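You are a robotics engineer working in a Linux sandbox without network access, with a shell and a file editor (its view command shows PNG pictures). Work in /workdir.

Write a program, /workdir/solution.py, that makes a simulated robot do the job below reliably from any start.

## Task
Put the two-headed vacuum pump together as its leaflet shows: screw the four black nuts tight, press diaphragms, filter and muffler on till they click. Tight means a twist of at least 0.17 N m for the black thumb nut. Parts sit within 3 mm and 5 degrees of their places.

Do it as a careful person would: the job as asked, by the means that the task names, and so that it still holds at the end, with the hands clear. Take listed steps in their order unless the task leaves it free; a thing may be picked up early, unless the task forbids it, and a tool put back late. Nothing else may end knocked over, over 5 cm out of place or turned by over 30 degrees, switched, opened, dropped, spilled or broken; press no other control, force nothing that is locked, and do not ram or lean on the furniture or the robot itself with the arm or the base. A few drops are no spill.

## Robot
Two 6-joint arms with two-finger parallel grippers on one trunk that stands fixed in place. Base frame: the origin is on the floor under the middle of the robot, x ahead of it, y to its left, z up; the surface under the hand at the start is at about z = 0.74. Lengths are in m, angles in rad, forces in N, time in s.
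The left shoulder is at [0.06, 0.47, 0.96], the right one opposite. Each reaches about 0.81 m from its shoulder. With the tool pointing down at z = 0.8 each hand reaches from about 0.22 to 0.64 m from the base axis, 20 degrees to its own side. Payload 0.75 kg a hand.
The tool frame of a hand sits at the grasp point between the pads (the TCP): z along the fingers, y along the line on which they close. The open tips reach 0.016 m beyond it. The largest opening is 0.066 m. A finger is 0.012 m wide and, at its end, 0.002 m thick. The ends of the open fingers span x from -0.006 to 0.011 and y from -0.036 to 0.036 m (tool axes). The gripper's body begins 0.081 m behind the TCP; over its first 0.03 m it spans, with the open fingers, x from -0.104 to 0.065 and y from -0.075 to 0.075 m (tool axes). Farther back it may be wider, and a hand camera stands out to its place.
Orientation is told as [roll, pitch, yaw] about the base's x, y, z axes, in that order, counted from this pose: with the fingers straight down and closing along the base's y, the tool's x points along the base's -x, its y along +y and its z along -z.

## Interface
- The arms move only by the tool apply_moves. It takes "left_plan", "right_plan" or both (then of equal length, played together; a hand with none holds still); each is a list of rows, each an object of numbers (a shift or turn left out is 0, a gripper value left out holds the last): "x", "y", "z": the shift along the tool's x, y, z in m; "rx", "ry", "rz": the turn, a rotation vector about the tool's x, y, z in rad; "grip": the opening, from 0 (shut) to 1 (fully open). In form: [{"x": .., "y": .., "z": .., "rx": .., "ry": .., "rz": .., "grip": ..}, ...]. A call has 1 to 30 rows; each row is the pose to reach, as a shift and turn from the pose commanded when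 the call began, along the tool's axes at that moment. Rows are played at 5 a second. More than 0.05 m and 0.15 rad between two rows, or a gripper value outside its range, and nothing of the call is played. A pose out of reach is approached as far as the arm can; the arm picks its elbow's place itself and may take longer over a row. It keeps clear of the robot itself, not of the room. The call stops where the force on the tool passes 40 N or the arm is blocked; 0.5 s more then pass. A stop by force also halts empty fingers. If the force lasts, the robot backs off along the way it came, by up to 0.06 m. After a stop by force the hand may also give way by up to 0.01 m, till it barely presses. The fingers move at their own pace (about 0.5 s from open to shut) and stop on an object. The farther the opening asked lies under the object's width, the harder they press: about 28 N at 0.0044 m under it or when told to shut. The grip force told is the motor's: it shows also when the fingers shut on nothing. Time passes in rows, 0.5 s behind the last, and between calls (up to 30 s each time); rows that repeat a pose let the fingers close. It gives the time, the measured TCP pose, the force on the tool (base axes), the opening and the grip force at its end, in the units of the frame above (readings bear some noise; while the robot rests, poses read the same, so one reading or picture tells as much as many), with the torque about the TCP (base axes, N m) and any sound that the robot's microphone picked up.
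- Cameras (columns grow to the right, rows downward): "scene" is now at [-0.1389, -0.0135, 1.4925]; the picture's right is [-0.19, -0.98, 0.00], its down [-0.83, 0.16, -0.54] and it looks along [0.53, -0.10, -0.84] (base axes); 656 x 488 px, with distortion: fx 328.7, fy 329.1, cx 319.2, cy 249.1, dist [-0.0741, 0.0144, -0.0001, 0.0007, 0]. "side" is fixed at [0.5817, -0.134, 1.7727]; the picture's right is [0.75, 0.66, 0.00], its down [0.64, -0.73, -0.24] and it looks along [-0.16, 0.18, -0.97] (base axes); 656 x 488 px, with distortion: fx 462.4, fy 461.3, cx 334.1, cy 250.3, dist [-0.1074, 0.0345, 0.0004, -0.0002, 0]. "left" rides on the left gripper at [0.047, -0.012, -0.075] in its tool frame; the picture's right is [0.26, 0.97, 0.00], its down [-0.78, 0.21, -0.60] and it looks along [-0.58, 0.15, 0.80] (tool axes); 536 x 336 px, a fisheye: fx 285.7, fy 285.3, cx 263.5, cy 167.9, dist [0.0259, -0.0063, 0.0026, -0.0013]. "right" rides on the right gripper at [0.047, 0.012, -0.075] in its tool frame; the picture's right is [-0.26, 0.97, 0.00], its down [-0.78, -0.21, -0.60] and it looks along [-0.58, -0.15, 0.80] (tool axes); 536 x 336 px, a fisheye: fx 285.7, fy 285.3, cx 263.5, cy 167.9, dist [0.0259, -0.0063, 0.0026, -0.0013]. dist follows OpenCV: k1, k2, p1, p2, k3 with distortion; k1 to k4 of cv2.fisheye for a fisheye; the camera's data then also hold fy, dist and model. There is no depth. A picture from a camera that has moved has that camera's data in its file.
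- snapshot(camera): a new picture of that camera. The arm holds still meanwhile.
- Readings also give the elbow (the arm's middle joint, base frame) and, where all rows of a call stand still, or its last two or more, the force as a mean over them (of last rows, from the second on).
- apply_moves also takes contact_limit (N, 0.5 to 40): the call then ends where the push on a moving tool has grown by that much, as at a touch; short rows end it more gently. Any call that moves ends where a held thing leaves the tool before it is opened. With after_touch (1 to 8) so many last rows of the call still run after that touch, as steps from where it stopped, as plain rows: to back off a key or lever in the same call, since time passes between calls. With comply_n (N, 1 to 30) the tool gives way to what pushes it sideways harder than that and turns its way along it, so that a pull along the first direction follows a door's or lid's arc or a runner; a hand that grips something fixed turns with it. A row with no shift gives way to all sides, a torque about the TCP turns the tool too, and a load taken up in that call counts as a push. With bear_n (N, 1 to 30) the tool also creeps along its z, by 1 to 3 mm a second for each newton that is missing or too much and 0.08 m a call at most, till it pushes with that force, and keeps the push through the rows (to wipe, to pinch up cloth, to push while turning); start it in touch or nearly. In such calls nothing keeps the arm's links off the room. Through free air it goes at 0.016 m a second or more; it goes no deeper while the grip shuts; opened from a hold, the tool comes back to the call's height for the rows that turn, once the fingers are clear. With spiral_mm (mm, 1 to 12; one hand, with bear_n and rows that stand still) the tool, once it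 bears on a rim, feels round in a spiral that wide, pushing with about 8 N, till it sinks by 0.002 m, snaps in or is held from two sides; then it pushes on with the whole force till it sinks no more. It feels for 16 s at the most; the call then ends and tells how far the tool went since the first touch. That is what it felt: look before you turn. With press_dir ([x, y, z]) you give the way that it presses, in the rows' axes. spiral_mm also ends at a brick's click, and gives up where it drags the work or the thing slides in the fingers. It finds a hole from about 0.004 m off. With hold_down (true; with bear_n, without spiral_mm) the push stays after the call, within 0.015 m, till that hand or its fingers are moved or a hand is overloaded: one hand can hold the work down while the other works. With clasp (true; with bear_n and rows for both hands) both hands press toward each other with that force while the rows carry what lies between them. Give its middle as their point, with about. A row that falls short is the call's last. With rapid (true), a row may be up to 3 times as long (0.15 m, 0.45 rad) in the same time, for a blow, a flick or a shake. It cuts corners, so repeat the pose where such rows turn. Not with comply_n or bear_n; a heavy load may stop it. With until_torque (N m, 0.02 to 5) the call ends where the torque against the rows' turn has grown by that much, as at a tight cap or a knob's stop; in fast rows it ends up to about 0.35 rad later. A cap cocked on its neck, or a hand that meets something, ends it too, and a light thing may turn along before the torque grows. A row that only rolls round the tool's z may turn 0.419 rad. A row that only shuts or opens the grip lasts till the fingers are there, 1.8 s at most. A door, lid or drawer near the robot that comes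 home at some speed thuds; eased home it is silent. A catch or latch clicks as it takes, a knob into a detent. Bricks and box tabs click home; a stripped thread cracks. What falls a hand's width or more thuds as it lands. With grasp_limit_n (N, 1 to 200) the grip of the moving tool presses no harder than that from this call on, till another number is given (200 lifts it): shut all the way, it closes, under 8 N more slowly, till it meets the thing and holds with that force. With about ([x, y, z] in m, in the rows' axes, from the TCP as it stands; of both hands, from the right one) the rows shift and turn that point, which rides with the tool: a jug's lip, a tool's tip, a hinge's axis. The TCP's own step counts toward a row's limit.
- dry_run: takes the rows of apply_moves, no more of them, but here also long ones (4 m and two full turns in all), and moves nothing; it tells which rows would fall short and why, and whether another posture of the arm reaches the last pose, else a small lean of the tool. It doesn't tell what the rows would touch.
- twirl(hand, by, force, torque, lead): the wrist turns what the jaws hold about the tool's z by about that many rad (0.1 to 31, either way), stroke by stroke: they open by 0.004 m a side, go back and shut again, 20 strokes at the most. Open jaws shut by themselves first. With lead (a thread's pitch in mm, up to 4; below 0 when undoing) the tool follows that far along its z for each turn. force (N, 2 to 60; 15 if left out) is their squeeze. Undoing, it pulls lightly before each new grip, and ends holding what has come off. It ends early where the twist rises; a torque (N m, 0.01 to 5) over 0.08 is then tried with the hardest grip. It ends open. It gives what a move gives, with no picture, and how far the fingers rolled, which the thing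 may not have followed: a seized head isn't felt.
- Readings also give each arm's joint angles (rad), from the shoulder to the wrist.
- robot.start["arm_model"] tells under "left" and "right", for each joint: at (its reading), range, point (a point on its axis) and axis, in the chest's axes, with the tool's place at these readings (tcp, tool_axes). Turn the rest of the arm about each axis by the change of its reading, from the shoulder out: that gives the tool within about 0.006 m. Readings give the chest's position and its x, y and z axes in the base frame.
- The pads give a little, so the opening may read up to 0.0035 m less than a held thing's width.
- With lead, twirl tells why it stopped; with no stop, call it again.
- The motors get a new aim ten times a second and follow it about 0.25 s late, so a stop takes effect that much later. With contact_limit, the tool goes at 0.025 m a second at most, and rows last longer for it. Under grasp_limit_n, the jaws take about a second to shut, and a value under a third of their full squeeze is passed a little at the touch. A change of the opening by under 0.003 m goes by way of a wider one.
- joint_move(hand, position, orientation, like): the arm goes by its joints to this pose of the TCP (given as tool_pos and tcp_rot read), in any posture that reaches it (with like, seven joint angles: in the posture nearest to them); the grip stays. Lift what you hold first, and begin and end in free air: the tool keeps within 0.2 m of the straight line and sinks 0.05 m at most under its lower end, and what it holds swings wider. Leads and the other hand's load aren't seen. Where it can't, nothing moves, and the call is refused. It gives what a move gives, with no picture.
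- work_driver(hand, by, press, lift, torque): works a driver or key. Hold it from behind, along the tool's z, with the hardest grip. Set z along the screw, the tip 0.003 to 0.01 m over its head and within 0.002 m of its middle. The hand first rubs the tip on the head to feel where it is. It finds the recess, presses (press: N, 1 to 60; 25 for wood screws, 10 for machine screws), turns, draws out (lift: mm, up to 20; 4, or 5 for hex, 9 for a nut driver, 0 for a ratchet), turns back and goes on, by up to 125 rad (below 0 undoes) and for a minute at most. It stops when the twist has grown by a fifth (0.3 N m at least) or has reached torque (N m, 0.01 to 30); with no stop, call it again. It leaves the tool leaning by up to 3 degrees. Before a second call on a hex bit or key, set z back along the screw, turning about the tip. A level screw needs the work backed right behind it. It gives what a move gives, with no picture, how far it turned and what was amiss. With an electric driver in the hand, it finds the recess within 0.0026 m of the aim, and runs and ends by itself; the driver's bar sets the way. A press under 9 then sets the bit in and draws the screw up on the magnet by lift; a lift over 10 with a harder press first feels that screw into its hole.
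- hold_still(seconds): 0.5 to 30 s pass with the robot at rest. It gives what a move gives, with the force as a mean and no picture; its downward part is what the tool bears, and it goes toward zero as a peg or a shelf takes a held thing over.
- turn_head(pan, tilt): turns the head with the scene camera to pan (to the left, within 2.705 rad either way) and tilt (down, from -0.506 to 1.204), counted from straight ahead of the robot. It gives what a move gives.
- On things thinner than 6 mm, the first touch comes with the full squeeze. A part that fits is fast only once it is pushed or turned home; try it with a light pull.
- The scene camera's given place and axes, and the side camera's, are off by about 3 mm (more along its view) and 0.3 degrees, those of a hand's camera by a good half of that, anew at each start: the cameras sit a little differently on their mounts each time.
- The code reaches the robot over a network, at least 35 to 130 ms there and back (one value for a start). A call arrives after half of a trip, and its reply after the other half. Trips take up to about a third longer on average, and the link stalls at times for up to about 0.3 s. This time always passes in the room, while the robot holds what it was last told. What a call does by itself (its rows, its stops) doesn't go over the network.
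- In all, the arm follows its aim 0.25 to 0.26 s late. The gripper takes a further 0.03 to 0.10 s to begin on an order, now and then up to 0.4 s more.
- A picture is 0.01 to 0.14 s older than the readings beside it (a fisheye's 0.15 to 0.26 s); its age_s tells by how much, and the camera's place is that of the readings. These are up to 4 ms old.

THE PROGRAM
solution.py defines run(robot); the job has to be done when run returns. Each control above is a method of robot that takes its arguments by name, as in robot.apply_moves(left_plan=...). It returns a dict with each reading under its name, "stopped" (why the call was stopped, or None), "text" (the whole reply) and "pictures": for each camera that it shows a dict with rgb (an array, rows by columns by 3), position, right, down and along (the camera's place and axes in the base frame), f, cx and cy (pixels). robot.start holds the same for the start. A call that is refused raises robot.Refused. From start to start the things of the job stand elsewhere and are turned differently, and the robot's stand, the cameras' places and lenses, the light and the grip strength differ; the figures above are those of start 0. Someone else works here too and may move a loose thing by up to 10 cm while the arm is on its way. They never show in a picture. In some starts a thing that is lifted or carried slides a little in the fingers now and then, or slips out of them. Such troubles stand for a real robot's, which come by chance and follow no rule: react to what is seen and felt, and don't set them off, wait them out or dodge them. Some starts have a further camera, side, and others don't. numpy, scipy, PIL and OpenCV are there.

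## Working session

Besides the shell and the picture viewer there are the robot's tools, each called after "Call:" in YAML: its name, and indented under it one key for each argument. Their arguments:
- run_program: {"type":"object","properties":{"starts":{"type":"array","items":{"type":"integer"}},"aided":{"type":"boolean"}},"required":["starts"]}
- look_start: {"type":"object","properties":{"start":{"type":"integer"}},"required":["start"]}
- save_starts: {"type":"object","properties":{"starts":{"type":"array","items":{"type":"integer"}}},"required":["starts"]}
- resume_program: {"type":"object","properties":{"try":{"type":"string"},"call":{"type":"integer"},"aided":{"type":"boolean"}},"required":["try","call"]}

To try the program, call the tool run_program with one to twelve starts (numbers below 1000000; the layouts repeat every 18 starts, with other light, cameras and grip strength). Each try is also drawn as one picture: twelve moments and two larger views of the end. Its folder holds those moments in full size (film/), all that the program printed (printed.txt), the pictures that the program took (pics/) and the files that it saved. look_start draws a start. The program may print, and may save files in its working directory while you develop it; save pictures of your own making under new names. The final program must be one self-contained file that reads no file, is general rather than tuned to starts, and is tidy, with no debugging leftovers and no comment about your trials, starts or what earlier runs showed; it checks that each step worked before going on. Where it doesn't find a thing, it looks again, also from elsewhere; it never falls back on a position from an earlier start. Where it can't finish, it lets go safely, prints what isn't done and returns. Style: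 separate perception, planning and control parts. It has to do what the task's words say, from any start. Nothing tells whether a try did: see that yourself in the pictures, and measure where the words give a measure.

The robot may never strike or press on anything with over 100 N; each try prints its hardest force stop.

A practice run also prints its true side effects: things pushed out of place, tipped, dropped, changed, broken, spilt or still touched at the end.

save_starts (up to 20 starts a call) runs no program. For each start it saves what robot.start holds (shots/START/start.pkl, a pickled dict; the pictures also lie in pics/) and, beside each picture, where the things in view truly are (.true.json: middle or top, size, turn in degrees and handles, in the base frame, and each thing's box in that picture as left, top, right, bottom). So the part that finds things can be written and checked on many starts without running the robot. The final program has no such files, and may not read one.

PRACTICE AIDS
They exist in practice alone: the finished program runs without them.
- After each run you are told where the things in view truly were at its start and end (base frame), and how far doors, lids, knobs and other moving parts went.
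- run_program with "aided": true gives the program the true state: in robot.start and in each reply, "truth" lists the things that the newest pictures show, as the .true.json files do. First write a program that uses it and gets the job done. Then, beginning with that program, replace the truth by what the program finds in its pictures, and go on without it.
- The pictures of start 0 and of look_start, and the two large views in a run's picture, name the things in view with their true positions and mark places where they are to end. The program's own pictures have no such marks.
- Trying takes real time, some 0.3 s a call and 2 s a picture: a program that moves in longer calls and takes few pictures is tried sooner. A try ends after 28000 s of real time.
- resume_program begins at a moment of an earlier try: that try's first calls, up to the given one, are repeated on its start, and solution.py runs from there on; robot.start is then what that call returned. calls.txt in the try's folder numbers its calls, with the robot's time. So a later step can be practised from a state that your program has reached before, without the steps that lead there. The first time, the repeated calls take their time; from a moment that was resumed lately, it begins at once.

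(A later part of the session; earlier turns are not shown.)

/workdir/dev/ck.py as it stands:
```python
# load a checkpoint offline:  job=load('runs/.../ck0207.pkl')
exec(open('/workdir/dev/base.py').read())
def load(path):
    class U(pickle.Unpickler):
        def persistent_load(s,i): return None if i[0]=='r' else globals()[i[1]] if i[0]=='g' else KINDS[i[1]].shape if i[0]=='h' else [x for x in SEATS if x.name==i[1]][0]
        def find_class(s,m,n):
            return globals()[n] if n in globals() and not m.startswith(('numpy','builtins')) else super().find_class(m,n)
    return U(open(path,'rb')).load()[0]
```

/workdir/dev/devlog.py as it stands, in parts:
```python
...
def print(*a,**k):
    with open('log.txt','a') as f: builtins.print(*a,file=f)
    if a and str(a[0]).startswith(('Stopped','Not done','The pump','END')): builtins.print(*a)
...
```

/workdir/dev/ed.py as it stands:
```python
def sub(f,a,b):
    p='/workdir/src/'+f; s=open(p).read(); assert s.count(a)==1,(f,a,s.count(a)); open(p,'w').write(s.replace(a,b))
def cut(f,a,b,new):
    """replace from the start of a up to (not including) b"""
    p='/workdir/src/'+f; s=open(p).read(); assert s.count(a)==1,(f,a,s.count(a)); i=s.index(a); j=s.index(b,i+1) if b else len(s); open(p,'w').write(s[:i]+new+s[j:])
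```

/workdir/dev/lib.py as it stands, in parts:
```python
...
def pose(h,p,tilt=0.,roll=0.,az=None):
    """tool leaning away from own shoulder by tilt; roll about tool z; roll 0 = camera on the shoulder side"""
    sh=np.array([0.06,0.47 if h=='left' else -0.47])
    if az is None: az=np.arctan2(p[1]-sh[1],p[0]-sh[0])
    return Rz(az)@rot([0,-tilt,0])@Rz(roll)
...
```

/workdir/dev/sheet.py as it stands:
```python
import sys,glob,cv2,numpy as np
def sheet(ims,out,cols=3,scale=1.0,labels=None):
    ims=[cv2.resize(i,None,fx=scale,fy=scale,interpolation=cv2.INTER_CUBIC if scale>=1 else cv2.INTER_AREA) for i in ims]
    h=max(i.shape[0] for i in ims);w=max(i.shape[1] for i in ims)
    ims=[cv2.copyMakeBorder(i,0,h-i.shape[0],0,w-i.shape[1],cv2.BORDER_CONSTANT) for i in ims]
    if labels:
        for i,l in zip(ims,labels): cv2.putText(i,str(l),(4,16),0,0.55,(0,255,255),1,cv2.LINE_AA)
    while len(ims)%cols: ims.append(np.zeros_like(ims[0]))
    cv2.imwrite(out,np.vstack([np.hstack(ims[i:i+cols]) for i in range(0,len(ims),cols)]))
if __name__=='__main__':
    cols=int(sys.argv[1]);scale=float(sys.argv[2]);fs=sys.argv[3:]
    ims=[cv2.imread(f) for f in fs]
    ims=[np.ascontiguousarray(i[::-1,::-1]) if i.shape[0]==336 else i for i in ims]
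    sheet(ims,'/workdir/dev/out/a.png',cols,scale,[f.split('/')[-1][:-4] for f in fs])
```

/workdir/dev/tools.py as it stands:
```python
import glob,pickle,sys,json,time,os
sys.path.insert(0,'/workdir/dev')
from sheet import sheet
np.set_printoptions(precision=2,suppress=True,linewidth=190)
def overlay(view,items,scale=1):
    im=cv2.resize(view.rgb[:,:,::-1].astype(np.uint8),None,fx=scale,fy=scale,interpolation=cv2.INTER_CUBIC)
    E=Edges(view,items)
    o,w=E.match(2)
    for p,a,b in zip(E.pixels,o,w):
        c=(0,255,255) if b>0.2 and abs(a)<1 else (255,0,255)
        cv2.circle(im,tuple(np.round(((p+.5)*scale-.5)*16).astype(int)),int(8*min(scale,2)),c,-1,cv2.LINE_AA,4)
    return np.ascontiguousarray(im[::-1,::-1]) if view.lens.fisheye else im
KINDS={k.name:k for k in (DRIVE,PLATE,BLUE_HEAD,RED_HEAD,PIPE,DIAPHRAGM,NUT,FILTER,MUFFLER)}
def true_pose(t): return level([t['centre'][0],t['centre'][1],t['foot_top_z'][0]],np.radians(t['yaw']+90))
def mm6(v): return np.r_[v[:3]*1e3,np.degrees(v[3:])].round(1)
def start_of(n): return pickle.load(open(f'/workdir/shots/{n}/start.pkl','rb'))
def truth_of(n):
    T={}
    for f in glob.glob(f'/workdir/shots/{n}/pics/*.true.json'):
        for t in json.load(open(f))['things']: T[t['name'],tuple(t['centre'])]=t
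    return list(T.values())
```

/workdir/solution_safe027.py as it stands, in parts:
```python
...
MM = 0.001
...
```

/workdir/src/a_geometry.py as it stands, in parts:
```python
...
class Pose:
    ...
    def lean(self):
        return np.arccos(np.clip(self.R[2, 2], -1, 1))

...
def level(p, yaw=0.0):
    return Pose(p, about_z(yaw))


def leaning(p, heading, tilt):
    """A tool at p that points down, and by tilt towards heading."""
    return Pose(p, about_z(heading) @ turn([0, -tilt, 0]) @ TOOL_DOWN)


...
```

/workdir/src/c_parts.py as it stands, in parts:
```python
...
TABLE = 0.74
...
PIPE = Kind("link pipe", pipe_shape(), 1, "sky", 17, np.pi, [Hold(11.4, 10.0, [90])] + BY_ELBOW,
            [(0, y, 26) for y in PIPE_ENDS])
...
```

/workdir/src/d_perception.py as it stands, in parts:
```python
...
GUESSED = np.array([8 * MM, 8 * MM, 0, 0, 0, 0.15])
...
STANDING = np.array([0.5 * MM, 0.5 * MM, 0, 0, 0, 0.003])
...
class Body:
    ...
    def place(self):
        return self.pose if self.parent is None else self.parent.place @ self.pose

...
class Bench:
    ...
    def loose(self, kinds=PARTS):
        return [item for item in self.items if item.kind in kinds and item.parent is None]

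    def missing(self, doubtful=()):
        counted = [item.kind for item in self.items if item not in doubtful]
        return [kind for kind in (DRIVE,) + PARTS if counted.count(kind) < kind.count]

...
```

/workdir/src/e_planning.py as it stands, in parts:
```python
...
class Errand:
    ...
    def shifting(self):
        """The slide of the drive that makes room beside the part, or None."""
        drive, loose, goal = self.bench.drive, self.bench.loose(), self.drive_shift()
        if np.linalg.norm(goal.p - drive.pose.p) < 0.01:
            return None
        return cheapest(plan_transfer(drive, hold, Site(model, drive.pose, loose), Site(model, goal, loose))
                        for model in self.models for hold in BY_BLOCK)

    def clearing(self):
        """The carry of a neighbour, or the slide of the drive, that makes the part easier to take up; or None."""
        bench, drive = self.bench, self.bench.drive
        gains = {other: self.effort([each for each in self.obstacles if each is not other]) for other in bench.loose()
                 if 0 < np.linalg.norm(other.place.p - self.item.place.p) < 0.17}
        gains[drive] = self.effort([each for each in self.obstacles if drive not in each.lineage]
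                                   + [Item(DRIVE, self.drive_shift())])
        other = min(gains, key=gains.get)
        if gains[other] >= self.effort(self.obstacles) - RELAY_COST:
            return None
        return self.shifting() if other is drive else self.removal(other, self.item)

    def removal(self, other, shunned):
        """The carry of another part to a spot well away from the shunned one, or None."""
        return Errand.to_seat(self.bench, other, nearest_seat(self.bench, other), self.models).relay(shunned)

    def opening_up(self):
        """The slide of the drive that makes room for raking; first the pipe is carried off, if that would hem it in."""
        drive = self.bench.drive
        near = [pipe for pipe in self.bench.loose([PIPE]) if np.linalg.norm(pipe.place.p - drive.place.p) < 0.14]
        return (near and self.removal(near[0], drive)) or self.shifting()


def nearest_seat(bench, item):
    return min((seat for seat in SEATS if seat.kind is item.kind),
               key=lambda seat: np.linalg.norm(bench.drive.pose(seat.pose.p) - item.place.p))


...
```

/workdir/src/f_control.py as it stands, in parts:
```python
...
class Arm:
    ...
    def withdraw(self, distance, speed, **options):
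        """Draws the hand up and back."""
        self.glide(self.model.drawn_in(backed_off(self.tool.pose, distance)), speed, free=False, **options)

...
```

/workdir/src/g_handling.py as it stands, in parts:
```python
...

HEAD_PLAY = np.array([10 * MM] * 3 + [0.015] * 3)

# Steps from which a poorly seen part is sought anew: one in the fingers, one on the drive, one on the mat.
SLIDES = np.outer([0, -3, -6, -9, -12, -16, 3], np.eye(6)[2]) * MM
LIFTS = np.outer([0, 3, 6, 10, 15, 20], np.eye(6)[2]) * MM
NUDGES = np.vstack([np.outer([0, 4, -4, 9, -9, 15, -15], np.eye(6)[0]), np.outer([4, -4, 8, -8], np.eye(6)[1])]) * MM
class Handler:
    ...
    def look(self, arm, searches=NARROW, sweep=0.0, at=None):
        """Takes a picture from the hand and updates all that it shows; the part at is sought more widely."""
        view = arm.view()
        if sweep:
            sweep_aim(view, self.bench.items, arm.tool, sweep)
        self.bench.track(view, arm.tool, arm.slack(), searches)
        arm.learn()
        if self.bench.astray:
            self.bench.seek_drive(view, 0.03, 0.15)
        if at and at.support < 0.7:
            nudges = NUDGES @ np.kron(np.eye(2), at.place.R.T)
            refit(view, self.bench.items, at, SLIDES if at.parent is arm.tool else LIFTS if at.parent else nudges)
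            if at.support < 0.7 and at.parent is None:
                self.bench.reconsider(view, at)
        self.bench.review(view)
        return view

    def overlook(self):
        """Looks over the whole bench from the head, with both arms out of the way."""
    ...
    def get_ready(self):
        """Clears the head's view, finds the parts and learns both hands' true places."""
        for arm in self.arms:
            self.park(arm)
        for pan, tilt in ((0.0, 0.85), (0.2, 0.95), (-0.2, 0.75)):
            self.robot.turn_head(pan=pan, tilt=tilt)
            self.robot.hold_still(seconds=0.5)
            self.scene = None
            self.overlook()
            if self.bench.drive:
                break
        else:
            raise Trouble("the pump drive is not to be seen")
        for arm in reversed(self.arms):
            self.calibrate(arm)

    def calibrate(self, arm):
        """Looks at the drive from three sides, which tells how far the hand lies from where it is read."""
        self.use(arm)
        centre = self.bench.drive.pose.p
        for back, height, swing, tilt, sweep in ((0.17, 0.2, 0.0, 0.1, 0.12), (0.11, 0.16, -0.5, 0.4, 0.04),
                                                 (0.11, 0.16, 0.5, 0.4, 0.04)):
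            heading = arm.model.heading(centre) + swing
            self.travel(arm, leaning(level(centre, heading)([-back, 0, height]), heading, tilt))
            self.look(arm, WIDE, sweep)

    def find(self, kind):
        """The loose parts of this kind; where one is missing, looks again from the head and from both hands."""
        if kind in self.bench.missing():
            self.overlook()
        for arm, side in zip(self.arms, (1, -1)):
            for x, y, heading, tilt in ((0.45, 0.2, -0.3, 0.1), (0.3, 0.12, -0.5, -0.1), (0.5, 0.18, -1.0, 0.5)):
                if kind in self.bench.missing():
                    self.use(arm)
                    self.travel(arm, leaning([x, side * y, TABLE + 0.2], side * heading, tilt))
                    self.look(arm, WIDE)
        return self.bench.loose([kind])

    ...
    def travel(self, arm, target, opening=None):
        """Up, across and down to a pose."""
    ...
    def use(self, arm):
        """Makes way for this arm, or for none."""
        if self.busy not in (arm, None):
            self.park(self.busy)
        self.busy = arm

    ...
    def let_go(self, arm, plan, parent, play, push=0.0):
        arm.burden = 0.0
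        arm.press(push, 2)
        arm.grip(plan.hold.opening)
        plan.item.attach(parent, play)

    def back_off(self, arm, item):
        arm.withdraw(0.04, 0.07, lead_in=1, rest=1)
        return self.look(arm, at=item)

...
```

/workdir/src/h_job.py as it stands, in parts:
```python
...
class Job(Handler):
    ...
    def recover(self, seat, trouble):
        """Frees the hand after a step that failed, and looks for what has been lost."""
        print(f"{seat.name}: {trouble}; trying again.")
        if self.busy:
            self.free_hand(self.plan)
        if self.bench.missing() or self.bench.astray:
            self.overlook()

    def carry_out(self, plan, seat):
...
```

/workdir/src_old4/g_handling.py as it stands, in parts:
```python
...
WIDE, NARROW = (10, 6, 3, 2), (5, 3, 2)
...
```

```bash
cd /workdir; export OMP_NUM_THREADS=1 OPENBLAS_NUM_THREADS=1; cat dev/sim.py; diff -r src_run043 src | head -300
```

```text
# offline: play the planner's carries on a bench made from the truth
exec(open('/workdir/dev/ck.py').read())
def bench_of(n):
    s=start_of(n); b=Bench(); seen=[]
    for t in truth_of(n):
        if t['name'] in KINDS and not any(k==t['name'] and np.hypot(*(np.subtract(c,t['centre'])[:2]))<.01 for k,c in seen):
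            seen.append((t['name'],t['centre'])); p=true_pose(t); p.p[2]=TABLE; b.items.append(Item(KINDS[t['name']],p))
    b.drive=[i for i in b.items if i.kind is DRIVE][0]; b.origin=b.drive.pose
    b.on_mat=lambda P:((P[...,0]>.243)&(P[...,0]<.78)&(np.abs(P[...,1]+.025)<.36)).all(-1)
    return b,[ArmModel(s,'left'),ArmModel(s,'right')]
def play(b,models,seats):
    story=[]
    for seat in seats:
        place=b.drive.pose(seat.pose.p*[1,3,1])
        for _ in range(8):
            parts=sorted(b.loose([seat.kind]),key=lambda i:np.linalg.norm(i.place.p-place))
            if not parts: break
            plan=next(filter(None,(plan_fetch(b,i,seat,models) for i in parts)),None)
            if plan is None: return story+['FAIL '+seat.name]
            tag=f"{plan.item.kind.name.split()[-1][:4]}{'LR'[plan.model is models[1]]}{plan.cost:.0f}"
            if isinstance(plan,Raking):
                plan.part.pose=plan.part.pose.shifted(plan.pull-.017*unit(plan.pull)); story.append(f'RAKE-{tag}{(plan.part.pose.p[:2]*1e3).round()}')
            elif plan.item is b.drive: b.drive.pose=plan.goal; story.append(f'SHIFT{((plan.goal.p-b.origin.p)[:2]*1e3).round()}')
            elif plan.is_relay: plan.item.pose=plan.goal; story.append('relay-'+tag)
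            else: plan.item.pose=plan.goal; plan.item.attach(b.drive,FITTED); story.append(tag); break
        else: return story+['LOOP '+seat.name]
    return story
def free(b,item):
    return leeway(item.place(hull_points(item.shape,8)),np.zeros(3),b.others(item))>2*MM
diff -r src_run043/a_geometry.py src/a_geometry.py
5a6,7
> from itertools import combinations_with_replacement
> 
diff -r src_run043/c_parts.py src/c_parts.py
57c57
<     """A way to grip a part. Lengths are given in mm.
---
>     """A way to grip a part. Lengths are given in mm, angles in degrees.
60,61c60,61
<     ends stay. at: the grip's middle, in the part's x and y. headings: those that the hand may have to the part,
<     in degrees; their opposites serve as well.
---
>     ends stay. at: the grip's middle, in the part's x and y. headings: those that the hand may have to the part;
>     their opposites serve as well. tilt: the least lean of the hand; a steep one bends the arm, which then pulls better.
64c64
<     def __init__(self, width, tips, headings=range(0, 180, 12), at=(0, 0), play=12.0):
---
>     def __init__(self, width, tips, headings=range(0, 180, 12), at=(0, 0), play=12.0, tilt=0.0):
66c66
<         self.headings = np.radians(np.r_[headings, np.add(headings, 180)])
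---
>         self.headings, self.tilt = np.radians(np.r_[headings, np.add(headings, 180)]), np.radians(tilt)
75a76
>     badge: a coloured oblong on a flat part, by which it is known at any slant: its tone, sides and height in mm.
78c79
<     def __init__(self, name, shape, count, tone, mark, period, holds=(), tops=(), weight=0.2):
---
>     def __init__(self, name, shape, count, tone, mark, period, holds=(), tops=(), weight=0.2, badge=None):
80c81
<         self.period, self.holds, self.weight = period, holds, weight
---
>         self.period, self.holds, self.weight, self.badge = period, holds, weight, badge
86c87
< BY_BLOCK = [Hold(56, 53.0, [0], (-36, y), 10) for y in (BLOCK_Y, -BLOCK_Y)]
---
> BY_BLOCK = [Hold(56, 53.0, [0], (-36, y), 10, 45) for y in (BLOCK_Y, -BLOCK_Y)]
91c92,93
< PLATE = Kind("valve plate", plate_shape(), 2, "light", 9, np.pi, [ACROSS] + BY_RIM, [(25, 0, 10), (-25, 0, 10)], 0.8)
---
> PLATE = Kind("valve plate", plate_shape(), 2, "light", 9, np.pi, [ACROSS] + BY_RIM, [(25, 0, 10), (-25, 0, 10)], 0.8,
>              ("red", 23.6, 43.6, 9.6))
93c95
<                  [ACROSS, Hold(9.6, 15.5, at=(0, NIPPLE_Y))], [(25, 0, 12), (-25, 0, 12)], 1.3)
---
>                  [ACROSS, Hold(9.6, 15.5, at=(0, NIPPLE_Y))], [(25, 0, 12), (-25, 0, 12)], 1.3, ("blue", 104, 60, 6))
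95c97
<                 [ACROSS, Hold(9.6, 15.5, at=(0, -NIPPLE_Y))], [(25, 0, 12), (-25, 0, 12)], 1.3)
---
>                 [ACROSS, Hold(9.6, 15.5, at=(0, -NIPPLE_Y))], [(25, 0, 12), (-25, 0, 12)], 1.3, ("red", 104, 60, 6))
diff -r src_run043/d_perception.py src/d_perception.py
8a9,10
> TOSSED = np.array([15 * MM] * 3 + [0.15] * 3)
> PROPPED = np.array([2.5 * MM] * 3 + [0.03] * 3)
129a132,138
>     def come_to_rest(self):
>         """Takes a loose part to lie flat on the mat where it nearly does, and else to be propped up."""
>         if self.pose.lean < 0.05 and self.pose.p[2] < TABLE + 4 * MM:
>             self.pose, self.play = level([*self.pose.p[:2], TABLE], self.pose.yaw), LYING
>         else:
>             self.play = PROPPED
> 
403,404c412
<             for extra in ((0, np.pi) if kind.period > np.pi else (0,))
<             if 0.45 * size < length < 1.25 * size + 2.5 * height]
---
>             for extra in (0, np.pi)[:1 + (kind.period > np.pi)] if 0.45 * size < length < 1.25 * size + 2.5 * height]
423a432,481
> SLANTS = [turn([x, y, 0]) for x, y in grid((1.0, 0.2), (1.0, 0.2)) if np.hypot(x, y) < 1.05]
> 
> 
> def badge_pieces(view, tone, items):
>     """The outlines of the largest patches of a tone that no known item accounts for."""
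>     mask, known = (KIN[view.tones] == TONES.index(tone)) & view.clear, np.zeros(view.clear.shape, np.uint8)
>     rows, columns = np.nonzero(mask)
>     if len(rows):
>         colours = cast_scene(view.eye, items, view.rays(np.column_stack([columns, rows])))[2]
>         known[rows, columns] = KIN[tones_of(colours)] == TONES.index(tone)
>     mask = (mask & (cv2.dilate(known, np.ones((3, 3))) == 0)).astype(np.uint8)
>     mask = cv2.morphologyEx(mask, cv2.MORPH_OPEN, np.ones((2, 2)))
>     return sorted(cv2.findContours(mask, cv2.RETR_EXTERNAL, cv2.CHAIN_APPROX_SIMPLE)[0], key=cv2.contourArea)[-12:]
> 
> 
> def slanted_guesses(view, kind, outline):
>     """The poses, near the camera, at which the badge of a part of this kind would show with this outline."""
>     deep, wide, height = np.array(kind.badge[1:]) * MM
>     rays, found = view.rays(outline[:, 0]), []
>     for slant in (slant for slant in SLANTS if np.max(rays @ slant[:, 2]) < -0.2):
>         flat = ((rays @ slant[:, :2]) / -(rays @ slant[:, 2:])).astype(np.float32)
>         middle, sides, angle = cv2.minAreaRect(flat)
>         if min(sides) > 0.04:
>             depth = np.sqrt(deep * wide / np.prod(sides))
>             heading = np.radians(angle + 90 * ((sides[1] > sides[0]) == (deep > wide)))
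>             pose = Pose(view.eye, slant) @ level(np.r_[middle, -1] * depth - height * UP, heading)
>             misfit = abs(abs(np.log(sides[0] / sides[1])) - abs(np.log(deep / wide)))
>             misfit += 1 - cv2.contourArea(flat) / np.prod(sides)
>             if misfit < 0.4 and -0.025 < pose.p[2] - TABLE < 0.12 and np.linalg.norm(pose.p - view.eye) < 0.45:
>                 found.append((misfit, pose))
>     return [pose @ level((0, 0, 0), extra) for _, pose in sorted(found, key=lambda each: each[0])[:12]
>             for extra in np.arange(0, kind.period, np.pi)]
> 
> 
> def detect_propped(view, kind, items):
>     """A flat part of this kind that has fallen and lies on other things, at any slant; or None."""
>     pieces, found = badge_pieces(view, kind.badge[0], items) if kind.badge else [], []
>     for pair in combinations_with_replacement(pieces, 2):
>         for pose in slanted_guesses(view, kind, cv2.convexHull(np.vstack(pair))):
>             item = Item(kind, pose, TOSSED)
>             if Likeness(view, item, []).inside > 0.7:
>                 close = [other for other in items if np.linalg.norm(other.place.p - pose.p) < 0.2]
>                 fit(view, [item], {item: item.slack()}, (10, 6, 3))
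>                 fit(view, close + [item], {item: item.slack()}, (4, 2, 2))
>                 like = Likeness(view, item, close)
>                 if item.support > 0.77 and like.inside > 0.9 and like.seen > 0.6:
>                     found.append(item)
>     return max(found, key=lambda item: item.support, default=None)
> 
> 
493,494c551,553
<                 item = detect(view, kind, list(filter(self.within, guesses(view, kind, strange))), known)
<                 if item is None:
---
>                 item = (detect(view, kind, list(filter(self.within, guesses(view, kind, strange))), known)
>                         or detect_propped(view, kind, known))
>                 if item is None or not self.within(item.pose):
498a558,564
>     def reconsider(self, view, item):
>         """Looks whether a loose part that fits the picture poorly is propped up on something."""
>         propped = detect_propped(view, item.kind, self.others(item))
>         if propped and np.linalg.norm(propped.pose.p - item.pose.p) < 0.05:
>             item.pose, item.support = propped.pose, propped.support
>             item.come_to_rest()
> 
501c567
<         item.play = STANDING if item.kind is DRIVE else LYING
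---
>         item.come_to_rest()
503c569
<             self.drive, self.origin = item, item.pose
---
>             self.drive, self.origin, item.play = item, item.pose, STANDING
diff -r src_run043/e_planning.py src/e_planning.py
228c228,229
<                      for heading, angle in zip(hold.headings, aside) if abs(angle) < 1.4 or len(aside) == 2}
---
>                      for heading, angle in zip(hold.headings, aside)
>                      if tilt >= hold.tilt and (abs(angle) < 1.4 or len(aside) == 2)}
diff -r src_run043/g_handling.py src/g_handling.py
41a42,43
>             if at.support < 0.7 and at.parent is None:
>                 self.bench.reconsider(view, at)
85,86c87,88
<         """The loose parts of this kind; where none is known, looks again from the head and from both hands."""
<         if not self.bench.loose([kind]):
---
>         """The loose parts of this kind; where one is missing, looks again from the head and from both hands."""
>         if kind in self.bench.missing():
90c92
<                 if not self.bench.loose([kind]):
---
>                 if kind in self.bench.missing():
198c200,201
<         item.pose = level([*item.pose.p[:2], TABLE], item.pose.yaw)
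---
>         item.pose = Pose([*item.pose.p[:2], goal.p[2]], about_z(item.pose.yaw - goal.yaw) @ goal.R)
>         item.come_to_rest()
227c230
<             if np.linalg.norm(left) > 4 * MM:
---
>             if np.linalg.norm(left) > 4 * MM and not arm.stopped:
diff -r src_run043/h_job.py src/h_job.py
151c151,152
<         arm.glide(arm.tool.pose.shifted(0.015 * UP), 0.06, lead_in=1, rest=1)
---
>         among_studs = plan.origin.p[2] > TABLE + 0.05
>         arm.glide(arm.tool.pose.shifted((0.04 if among_studs else 0.015) * UP), 0.06, lead_in=1, rest=1)
277c278
<     except (Trouble, robot.Refused) as trouble:
---
>     except (Trouble, robot.Refused, np.linalg.LinAlgError, cv2.error) as trouble:
```

```bash
cd /workdir; sed -n 25,34p runs/047_start198/log.txt | cut -c1-260; sed -n 368,425p runs/047_start198/log.txt | cut -c1-260; grep -n "link pipe: pump drive" runs/047_start180/log.txt | cut -c1-100; ls runs/047_start198 | head -5; ls runs/047_start198/pics | head -3
```

```text
== CHECKPOINT 44 t72.6 cpu16 wall125 right diaphragm: pump drive from [541. -22.] L cost 12 tilt 48 hold 0 to [511.  -7. 740.]
 look v0048 t85.6 l B0.79 jump [-0.4 -0.6 -0.7 -0.1 -0.   0. ] diap61:0.4
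    PLACE drive 559 0.84 0.46 0.90 0.96
 look v0050 t87.4 l B0.78 jump [-0.1 -0.1 -0.3 -0.  -0.   0. ] diap54:0.5
    PLACE drive 508 0.81 0.49 0.84 0.98
 look v0052 t88.9 l B0.70 jump [ 0.  -0.1  0.5  0.   0.   0. ] diap55:0.5
    PLACE drive 462 0.73 0.47 0.83 0.99
    press c56 0.0 [0. 0. 0.] F [ 6. -9. -7.]
 look v0059 t98.3 l B0.80 jump [-0.2 -0.2 -0.3  0.1  0.   0.1] diap67:0.4
== CHECKPOINT 59 t98.3 cpu30 wall177 right diaphragm: pump diaphragm from [663. -90.] R cost 16 tilt 40 hold 0 to [518. -74. 802.]
== CHECKPOINT 638 t1246.9 cpu105 wall2105 link pipe: pump drive from [513.  -4.] L cost 12 tilt 48 hold 0 to [541.   8. 740.]
 look v0643 t1260.3 l B0.73 jump [-0.4  0.1  0.1 -0.   0.1  0.1] plat75:0.6 plat60:0.5 nut28:0.7 nut54:0.4
    PLACE drive 186 0.77 0.28 0.81 0.98
 look v0645 t1262.2 l B0.38 jump [-0.3 -0.1 -0.5 -0.  -0.1 -0.1] driv181:0.6 plat39:0.0 plat63:0.0 head177:0.3 nut52:0.2
    PLACE drive 181 0.62 0.36 0.84 1.00
 look v0650 t1267.5 l B0.42 jump [ 0.  -0.1 -0.1 -0.  -0.   0.1] driv192:0.7 plat63:0.0 head89:0.3 nut57:0.1
    PLACE drive 192 0.66 0.39 0.79 1.00
    press c656 0.0 [0. 0. 0.] F [-2.  3.  3.]
  SEEK 0.31 -> 0.21 [0. 0. 0. 0. 0. 0.]
 look v0659 t1284.6 l B0.27 jump [ 0.  -0.  -0.2  0.3  0.2 -0. ] driv196:0.3 plat67:0.2 plat60:0.0 head186:0.3 nut30:0.6 nut45:0.2 head79:0.1
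== CHECKPOINT 659 t1284.6 cpu122 wall2184 link pipe: link pipe from [443. -17.] L cost 19 tilt 16 hold 0 to [400. -20. 740.]
  SEEK 0.35 -> 0.25 [0. 0. 0. 0. 0. 0.]
 look v0663 t1308.8 l B0.25 jump [ 0.1  0.8  0.3 -0.  -0.   0.1] driv120:0.1
    PLACE pipe 159 0.94 0.60 0.90 1.00
 look v0665 t1311.2 l B0.47 jump [-0.1  0.5  0.4 -0.1 -0.   0. ] driv78:0.3
    PLACE pipe 191 0.85 0.62 0.95 1.00
  SEEK 0.45 -> 0.36 [0. 0. 0. 0. 0. 0.]
 look v0668 t1313.9 l B0.36 jump [-0.   0.4  0.2 -0.   0.   0.1] driv69:0.1
    PLACE pipe 208 0.76 0.63 0.95 0.91
 look v0673 t1319.2 l B0.45 jump [-0.7  1.2  1.4 -0.  -0.5 -0.4] driv110:0.4 pipe118:0.9 | grip [ 6.3 -0.1 25.9] at [ -95.8  -25.1   19.3    1.5    0.4 -178.7] TRUE [-82. -31.  17.] yaw 6 tilt 0 h27
  SEEK 0.38 -> 0.38 [0. 0. 0. 0. 0. 0.]
 look v0677 t1322.7 l B0.38 jump [ 1.   0.8 -0.6  0.1  0.5  0.2] driv113:0.1 pipe118:0.8 | grip [ 6.3 -0.1 26. ] at [-140.3  -30.    13.9   -0.9    0.5 -178.7] TRUE [-127.  -39.   13.] yaw 6 tilt 1 h27
    press c679 0.0 [-141.2  -31.7    0.1] F [  7. -10.   8.]
  SEEK 0.30 -> 0.29 [0. 0. 0. 0. 0. 0.]
 look v0682 t1329.1 l B0.29 jump [ 0.   0.2 -0.1  0.  -0.1 -0.1] driv153:0.2
== CHECKPOINT 682 t1329.1 cpu126 wall2228 link pipe: link pipe from [398. -20.] R cost 11 tilt 40 hold 0 to [540.   9. 828.]
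  SEEK 0.29 -> 0.28 [0. 0. 0. 0. 0. 0.]
 look v0687 t1343.4 r B0.28 jump [ 0.1  0.5 -1.   0.2  0.4  0.1] driv170:0.2
    PLACE pipe 146 0.87 0.45 0.96 1.00
  SEEK 0.30 -> 0.30 [0. 0. 0. 0. 0. 0.]
 look v0689 t1345.6 r B0.30 jump [ 0.6 -0.3  0.7  0.  -0.4  0.1] driv105:0.1
    PLACE pipe 213 0.78 0.61 0.98 1.00
   ! call 690 t=1347.8 stopped in row 3 (right hand): the force on the tool passed its limit at 40 N (the readings are from after the stop); the commanded pose is now the measured one ['stopped in row 3 (right hand): the force on the tool passed its limit at 4
  SEEK 0.35 -> 0.34 [0. 0. 0. 0. 0. 0.]
 look v0694 t1351.0 r B0.33 jump [ 0.1  0.   0.2  0.  -0.   0. ] driv106:0.2
    PLACE pipe 157 0.80 0.49 0.97 1.00
link pipe: the fingers did not close on the link pipe; trying again.
  SEEK 0.26 -> 0.25 [0. 0. 0. 0. 0. 0.]
 look v0700 t1358.4 r B0.25 jump [-0.5  0.2 -0.3  0.5 -0.4 -0.2] driv288:0.3 plat42:0.0 pipe111:0.1 head53:0.1
  ANCHOR c702 r adriftTrue miss [-0.7  0.2 -5.2] st0.356
 overlook v0704 [(' drive', 540.0, 9.0), (' plate', 538.0, -62.0), (' plate', 540.0, 80.0), ('p head', 541.0, 79.0), ('k pipe', 400.0, -21.0), ('phragm', 542.0, 80.0), ('filter', 655.0, -206.0), ('uffler', 662.0, 234.0), ('mb nut', 582.0, 78.0), ('mb nut', 502
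== CHECKPOINT 704 t1367.8 cpu130 wall2280 link pipe: link pipe from [400. -21.] R cost 11 tilt 40 hold 0 to [540.   9. 828.]
  SEEK 0.30 -> 0.31 [0. 0. 0. 0. 0. 0.]
 look v0707 t1375.2 r B0.31 jump [-0.5 -0.1 -0.5  0.   0.3  0. ] driv171:0.3
    PLACE pipe 157 0.89 0.51 0.95 1.00
  SEEK 0.25 -> 0.25 [0. 0. 0. 0. 0. 0.]
 look v0709 t1377.5 r B0.25 jump [-0.2 -0.   0.6  0.1 -0.   0. ] driv104:0.1
    PLACE pipe 219 0.78 0.62 0.96 1.00
   ! call 711 t=1380.5 stopped in row 3 (right hand): the force on the tool passed its limit at 40 N (the readings are from after the stop); the commanded pose is now the measured one ['stopped in row 3 (right hand): the force on the tool passed its limit at 4
  SEEK 0.24 -> 0.23 [0. 0. 0. 0. 0. 0.]
 look v0715 t1383.7 r B0.23 jump [ 0.2 -0.2  0.1 -0.  -0.  -0. ] driv116:0.1
    PLACE pipe 138 0.76 0.47 0.97 1.00
link pipe: the fingers did not close on the link pipe; trying again.
  SEEK 0.23 -> 0.23 [0. 0. 0. 0. 0. 0.]
 look v0721 t1391.1 r B0.23 jump [-0.3 -0.3 -0.3  0.4 -0.3 -0.2] driv261:0.2 plat48:0.2 pipe108:0.2 nut34:0.2 head60:0.1
  ANCHOR c723 r adriftTrue miss [ 3.6 -0.8 -9.3] st0.359
 overlook v0725 [(' drive', 540.0, 8.0), (' plate', 537.0, -62.0), (' plate', 541.0, 79.0), ('p head', 541.0, 79.0), ('phragm', 542.0, 79.0), ('filter', 658.0, -202.0), ('uffler', 660.0, 236.0), ('mb nut', 582.0, 78.0), ('mb nut', 502.0, 80.0), ('mb nut', 498.
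== CHECKPOINT 725 t1399.8 cpu159 wall2355 link pipe: link pipe from [418. -22.] L cost 19 tilt 12 hold 0 to [370.   0. 740.]
348:== CHECKPOINT 601 t1127.9 cpu90 wall1996 link pipe: pump drive from [521.  -6.] L cost 12 tilt 4
calls.txt
ck0020.pkl
ck0059.pkl
ck0114.pkl
ck0139.pklls: cannot access 'runs/047_start198/pics': No such file or directory
```

```bash
cd /workdir; python3 dev/sheet.py 2 0.9 runs/047_start198/v0643.jpg runs/047_start198/v0650.jpg runs/047_start198/v0659.jpg runs/047_start198/v0700.jpg; python3 -c "
import cv2
a=cv2.imread('runs/047_start198/v0704.jpg'); print(a.shape); cv2.imwrite('dev/out/b.png',cv2.resize(a[300:620,420:900],None,fx=2,fy=2))"
```

```text
(976, 1312, 3)
```

View /workdir/dev/out/a.png

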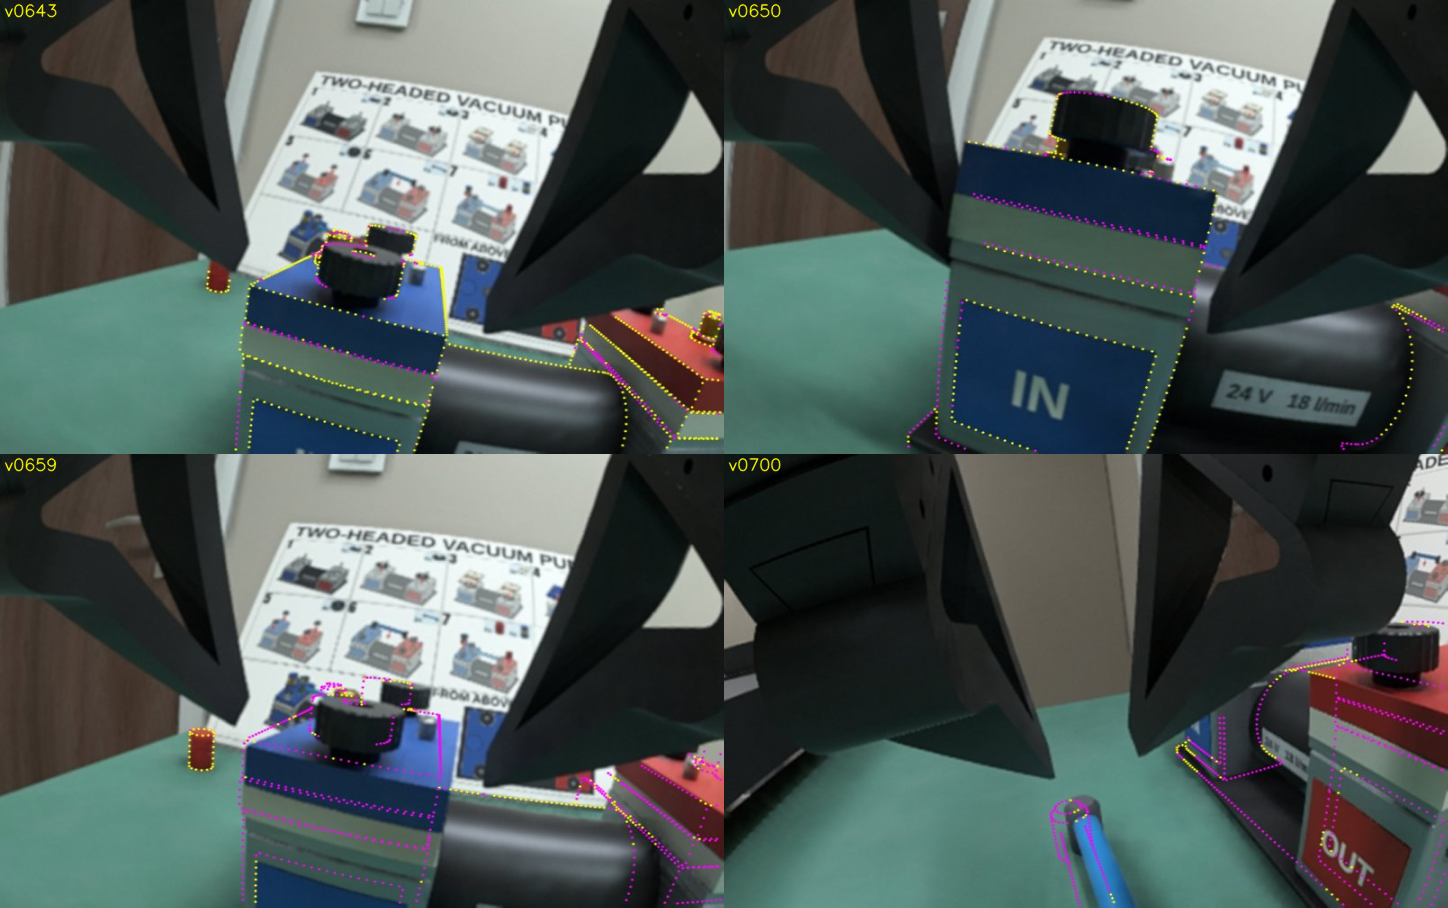

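View /workdir/dev/out/b.png

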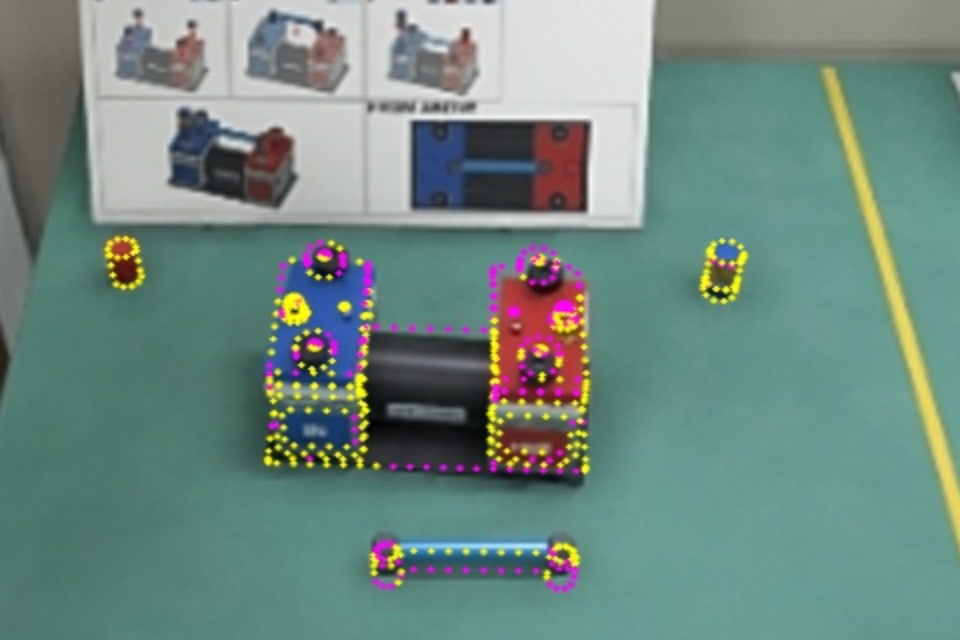

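```bash
cd /workdir; for r in runs/04[017]_start*; do f=$r/log.txt; n=$(grep -c "^ look" $f); a=$(grep -c "SEEK" $f); l=$(grep -B1 -E "CHECKPOINT" $f | grep -E " look .* B0\.([0-3]|4[0-4])" | wc -l); c=$(head -8 $f | grep -oE " B0\.[0-9]+" | tr -d '\n'); echo "$(basename $r) looks $n seek $a astray_before_plan $l $c"; done
```

```text
040_start112 looks 211 seek 0 astray_before_plan 0  B0.90 B0.82 B0.79 B0.90 B0.85 B0.86
040_start113 looks 182 seek 0 astray_before_plan 0  B0.87 B0.81 B0.73 B0.87 B0.82 B0.82
040_start114 looks 164 seek 0 astray_before_plan 0  B0.87 B0.79 B0.78 B0.86 B0.80 B0.84
040_start115 looks 160 seek 0 astray_before_plan 0  B0.88 B0.81 B0.79 B0.86 B0.79 B0.84
040_start116 looks 159 seek 0 astray_before_plan 0  B0.88 B0.82 B0.77 B0.82 B0.79 B0.82
040_start117 looks 158 seek 0 astray_before_plan 0  B0.87 B0.83 B0.75 B0.90 B0.83 B0.82
040_start118 looks 163 seek 0 astray_before_plan 0  B0.91 B0.83 B0.79 B0.89 B0.83 B0.80
040_start119 looks 180 seek 0 astray_before_plan 0  B0.85 B0.83 B0.74 B0.86 B0.82 B0.87
040_start120 looks 167 seek 0 astray_before_plan 0  B0.89 B0.81 B0.75 B0.89 B0.86 B0.82
040_start121 looks 193 seek 0 astray_before_plan 0  B0.87 B0.81 B0.75 B0.87 B0.81 B0.81
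040_start122 looks 162 seek 0 astray_before_plan 0  B0.91 B0.82 B0.79 B0.87 B0.79 B0.83
040_start123 looks 174 seek 1 astray_before_plan 0  B0.88 B0.82 B0.79 B0.40 B0.82 B0.83
041_start124 looks 169 seek 0 astray_before_plan 0  B0.88 B0.82 B0.76 B0.87 B0.82 B0.81
041_start125 looks 168 seek 0 astray_before_plan 0  B0.87 B0.82 B0.76 B0.85 B0.83 B0.82
041_start126 looks 165 seek 0 astray_before_plan 0  B0.91 B0.82 B0.81 B0.88 B0.84 B0.81
041_start127 looks 87 seek 0 astray_before_plan 0  B0.88 B0.82 B0.80 B0.86 B0.82 B0.82
041_start128 looks 157 seek 0 astray_before_plan 0  B0.93 B0.83 B0.80 B0.89 B0.83 B0.86
041_start129 looks 167 seek 2 astray_before_plan 0  B0.89 B0.80 B0.79 B0.87 B0.80 B0.84
041_start130 looks 169 seek 0 astray_before_plan 0  B0.87 B0.80 B0.80 B0.88 B0.84 B0.82
041_start131 looks 177 seek 1 astray_before_plan 0  B0.89 B0.82 B0.82 B0.87 B0.82 B0.82
041_start132 looks 165 seek 0 astray_before_plan 0  B0.89 B0.77 B0.79 B0.89 B0.82 B0.83
041_start133 looks 189 seek 0 astray_before_plan 0  B0.87 B0.81 B0.77 B0.89 B0.84 B0.83
041_start134 looks 175 seek 1 astray_before_plan 0  B0.91 B0.81 B0.80 B0.86 B0.81 B0.84
041_start135 looks 154 seek 0 astray_before_plan 0  B0.88 B0.82 B0.81 B0.89 B0.84 B0.82
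047_start172 looks 176 seek 0 astray_before_plan 0  B0.88 B0.80 B0.78 B0.91 B0.84 B0.89
047_start175 looks 177 seek 0 astray_before_plan 0  B0.88 B0.84 B0.77 B0.88 B0.83 B0.82
047_start180 looks 174 seek 1 astray_before_plan 0  B0.90 B0.82 B0.78 B0.90 B0.86 B0.80
047_start181 looks 180 seek 0 astray_before_plan 0  B0.89 B0.83 B0.79 B0.88 B0.81 B0.85
047_start182 looks 174 seek 0 astray_before_plan 0  B0.88 B0.79 B0.79 B0.85 B0.79 B0.85
047_start183 looks 166 seek 0 astray_before_plan 0  B0.92 B0.82 B0.79 B0.88 B0.82 B0.84
047_start184 looks 169 seek 0 astray_before_plan 0  B0.88 B0.83 B0.81 B0.90 B0.84 B0.81
047_start185 looks 194 seek 0 astray_before_plan 0  B0.88 B0.83 B0.77 B0.86 B0.83 B0.83
047_start189 looks 164 seek 0 astray_before_plan 0  B0.88 B0.82 B0.74 B0.88 B0.80 B0.89
047_start190 looks 170 seek 0 astray_before_plan 0  B0.90 B0.82 B0.77 B0.90 B0.83 B0.80
047_start193 looks 170 seek 0 astray_before_plan 0  B0.89 B0.81 B0.78 B0.84 B0.82 B0.83
047_start198 looks 197 seek 14 astray_before_plan 2  B0.88 B0.84 B0.78 B0.89 B0.80 B0.85
```

```bash
cd /workdir; cat dev/x_shift.py dev/x_skip.py dev/x_none.py dev/build.py; export OMP_NUM_THREADS=1 OPENBLAS_NUM_THREADS=1; timeout 500 python3 dev/t11.py 0 10 13 9
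```

```text
START=int(os.getcwd().split('start')[-1]) if 'start' in os.getcwd() else 0
LIFT=0
TILT,PUSH,SPEED=((36,8,.03),(48,8,.03),(36,0,.012),(48,0,.012))[(START//18)%4]
def shift_drive(self, arm, plan):
    drive = plan.item
    self.take(arm, plan); p0=[t for t in things(self) if t['name']=='pump drive']
    print('SHIFT',TILT,PUSH,SPEED,'stretch',arm.model.stretch(arm.reading).round(3),'F',arm.wrench[:3].round(),'want',((plan.goal.p - drive.place.p)*1e3).round(),[(t['centre'],t['yaw']) for t in p0])
    print('SHIFT lifted F',arm.wrench[:3].round(),((plan.goal.p - drive.place.p)*1e3).round(1))
    for _ in range(3):
        left = (plan.goal.p - drive.place.p) * LEVEL
        if np.linalg.norm(left) > 4 * MM:
            arm.glide(arm.tool.pose.shifted(left), SPEED, free=False, lead_in=1, rest=1,
                      push=arm.yielding(PUSH * unit(left)+LIFT*UP))
            print('SHIFT step F',arm.wrench[:3].round(),((plan.goal.p - drive.place.p)*1e3).round(1),'lean',np.degrees(drive.place.lean).round(1),'STOP' if arm.stopped else '', 'lead',((arm.order-arm.q)*1e3).round())
    self.let_go(arm, plan, None, GUESSED)
    drive.pose = level([*drive.pose.p[:2], TABLE], drive.pose.yaw)
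    self.back_off(arm, drive)
    drive.play = STANDING
    print('SHIFT done',((plan.goal.p - drive.place.p)*1e3).round(1),[(t['centre'],t['yaw']) for t in things(self) if t['name']=='pump drive'])
Job.shift_drive=shift_drive
def assemble(self):
    self.get_ready()
    self.find(DIAPHRAGM)
    item=min(self.bench.loose([DIAPHRAGM]),key=lambda i:abs(i.place.p[1]+.025))
    globals()['TILTS']=TILTS[TILTS>np.radians(TILT-1)]
    plan=Errand.to_seat(self.bench,item,SEATS[1],self.models).shifting()
    if plan: self.carry_out(plan,SEATS[1])
    self.use(None)
Job.assemble=assemble
SCREW=lambda seat:seat.name=='far right nut'
SCREW=lambda seat:False
import sys,glob
src=''.join(open(f).read() for f in sorted(glob.glob('/workdir/src/*.py')))
if len(sys.argv)>1:
    src+='\n\n'+open('/workdir/dev/tools.py').read()+''.join(open('/workdir/dev/'+f).read() for f in sys.argv[1:])
open('/workdir/solution.py','w').write(src)
compile(src,'solution.py','exec')
0 SHIFT[-30.  15.] diaR16 r-heaL9 r-heaR10 SHIFT[ 0. 15.] r-pipR17 pipR10 r-filR9 r-mufL10 68s
10 SHIFT[-15.   5.] diaR17 r-heaL10 r-heaR11 r-pipL19 r-mufL8 65s
13 SHIFT[-15.  10.] diaR10 r-plaL19 r-heaL12 r-heaR24 r-pipL21 filR10 r-mufL11 62s
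9 diaR18 r-heaL11 r-heaR15 pipR13 filR11 r-mufL11 56s
```

```bash
cd /workdir; cat > dev/e1.py <<'EOF'
exec(open('/workdir/dev/ed.py').read())
sub('g_handling.py','''        for arm in reversed(self.arms):
            self.calibrate(arm)
''','''        for arm in reversed(self.arms):
            self.circle(arm, (0.12, 0.04, 0.04))
''')
cut('g_handling.py','    def calibrate(self, arm):','    def find(self, kind):','''    def circle(self, arm, sweeps=(0.0, 0.0, 0.0)):
        """Looks at the drive from three sides. sweeps: by what angle the hand may be off, look by look."""
        self.use(arm)
        centre, vantages = self.bench.drive.pose.p, ((0.17, 0.2, 0.0, 0.1), (0.11, 0.16, -0.5, 0.4),
                                                     (0.11, 0.16, 0.5, 0.4))
        for (back, height, swing, tilt), sweep in zip(vantages, sweeps):
            heading = arm.model.heading(centre) + swing
            self.travel(arm, leaning(level(centre, heading)([-back, 0, height]), heading, tilt))
            self.look(arm, WIDE, sweep)

    def relocate(self):
        """Finds anew a drive that has moved: roughly from the head, then closely from a hand."""
        arm, self.bench.drive.play = self.busy or self.arms[0], GUESSED
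        try:
            self.overlook()
            self.circle(arm)
        finally:
            self.bench.drive.play = STANDING

''')
sub('g_handling.py','''        centre, vantages = self.bench.drive.pose.p, ((0.17, 0.2, 0.0, 0.1), (0.11, 0.16, -0.5, 0.4),
                                                     (0.11, 0.16, 0.5, 0.4))
        for (back, height, swing, tilt), sweep in zip(vantages, sweeps):''','''        centre = self.bench.drive.pose.p
        for (back, height, swing, tilt), sweep in zip(VANTAGES, sweeps):''')
sub('g_handling.py','''HEAD_PLAY = np.array([10 * MM] * 3 + [0.015] * 3)
''','''HEAD_PLAY = np.array([10 * MM] * 3 + [0.015] * 3)

# From where a hand looks at the drive: how far short of it, how high, how far round it, and with what lean.
VANTAGES = ((0.17, 0.2, 0.0, 0.1), (0.11, 0.16, -0.5, 0.4), (0.11, 0.16, 0.5, 0.4))
''')
sub('g_handling.py','''        if kind in self.bench.missing():
            self.overlook()
        for arm, side''','''        if self.bench.astray:
            self.relocate()
        elif kind in self.bench.missing():
            self.overlook()
        for arm, side''')
sub('g_handling.py','''        self.let_go(arm, plan, None, GUESSED)
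        drive.pose = level([*drive.pose.p[:2], TABLE], drive.pose.yaw)
        self.back_off(arm, drive)
        drive.play = STANDING
''','''        self.let_go(arm, plan, None, STANDING)
        drive.pose = level([*drive.pose.p[:2], TABLE], drive.pose.yaw)
        arm.withdraw(0.04, 0.07, lead_in=1)
        self.relocate()
''')
sub('h_job.py','''        if self.bench.missing() or self.bench.astray:
            self.overlook()
''','''        if self.bench.astray:
            self.relocate()
        elif self.bench.missing():
            self.overlook()
''')
sub('e_planning.py','return self.shifting() if other is drive else','return self.opening_up() if other is drive else')
cut('e_planning.py','    def opening_up(self):','\n\ndef nearest_seat','''    def opening_up(self):
        """The slide of the drive that makes room; first the pipe is carried off, if that would hem it in."""
        drive = self.bench.drive
        near = [pipe for pipe in self.bench.loose([PIPE])
                if pipe is not self.item and np.linalg.norm(pipe.place.p - drive.place.p) < 0.14]
        return (near and self.removal(near[0], drive)) or self.shifting()
''')
EOF
python3 dev/e1.py; grep -n "calibrate" src/*.py dev/*.py | head; sed -n 1,9p runs/040_start123/log.txt | cut -c1-200;  export OMP_NUM_THREADS=1 OPENBLAS_NUM_THREADS=1; timeout 560 python3 dev/t11.py 0 10 13 16
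```

```text
dev/e1.py:3:            self.calibrate(arm)
dev/e1.py:7:cut('g_handling.py','    def calibrate(self, arm):','    def find(self, kind):','''    def circle(self, arm, sweeps=(0.0, 0.0, 0.0)):
dev/x1.py:7:    job.park(L); job.calibrate(R)
dev/x3.py:6:    job.park(L); job.calibrate(R)
dev/x4.py:24:        job.calibrate(arm)
 overlook v0007 [(' drive', 539.0, -22.0), (' plate', 564.0, 157.0), (' plate', 547.0, -197.0), ('p head', 556.0, -308.0), ('p head', 571.0, 249.0), ('k pipe', 413.0, -14.0), ('phragm', 662.0, 144.0),
 look v0009 t15.6 r B0.88 jump [-0.6  1.1  1.7 -0.5  0.5 -0.6] 
 look v0011 t18.4 r B0.82 jump [ 0.3  1.6 -0.4  0.2 -0.1 -0. ] 
 look v0013 t22.2 r B0.79 jump [-0.5  1.3 -0.5  0.2  0.3  0.2] 
  SEEK 0.44 -> 0.40 [0. 0. 0. 0. 0. 0.]
 look v0017 t30.5 l B0.40 jump [5.5 2.8 4.1 0.  5.2 5.1] driv607:0.4 plat27:0.0 pipe58:0.5 diap38:0.0 | GONE inlet filter [ 640.72 -321.72]
 look v0019 t35.0 l B0.82 jump [-5.9  3.4 -0.7 -2.1 -1.5  1.8] plat145:0.3 | NEW inlet filter [ 642.31 -322.76]
 look v0021 t38.8 l B0.83 jump [-8.9 -2.2  2.7 -3.5 -0.8  0.2] plat47:0.4
== CHECKPOINT 21 t38.8 cpu9 wall70 left diaphragm: pump diaphragm from [663. 144.] L cost 8 tilt 32 hold 0 to [539.  48. 802.]
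0 r-pipR16 SHIFT[-35.  20.] diaR15 r-heaL13 r-heaR22 r-mufL9 63s
10 r-pipL16 SHIFT[-40.   5.] diaR13 r-heaL12 r-heaR13 r-mufL7 71s
13 r-pipR16 SHIFT[-40.   5.] diaR10 r-plaL18 r-heaL14 r-heaR22 r-mufL10 60s
16 diaL19 r-plaR18 r-heaL10 r-heaR12 r-pipR19 filR11 r-mufL7 57s
```

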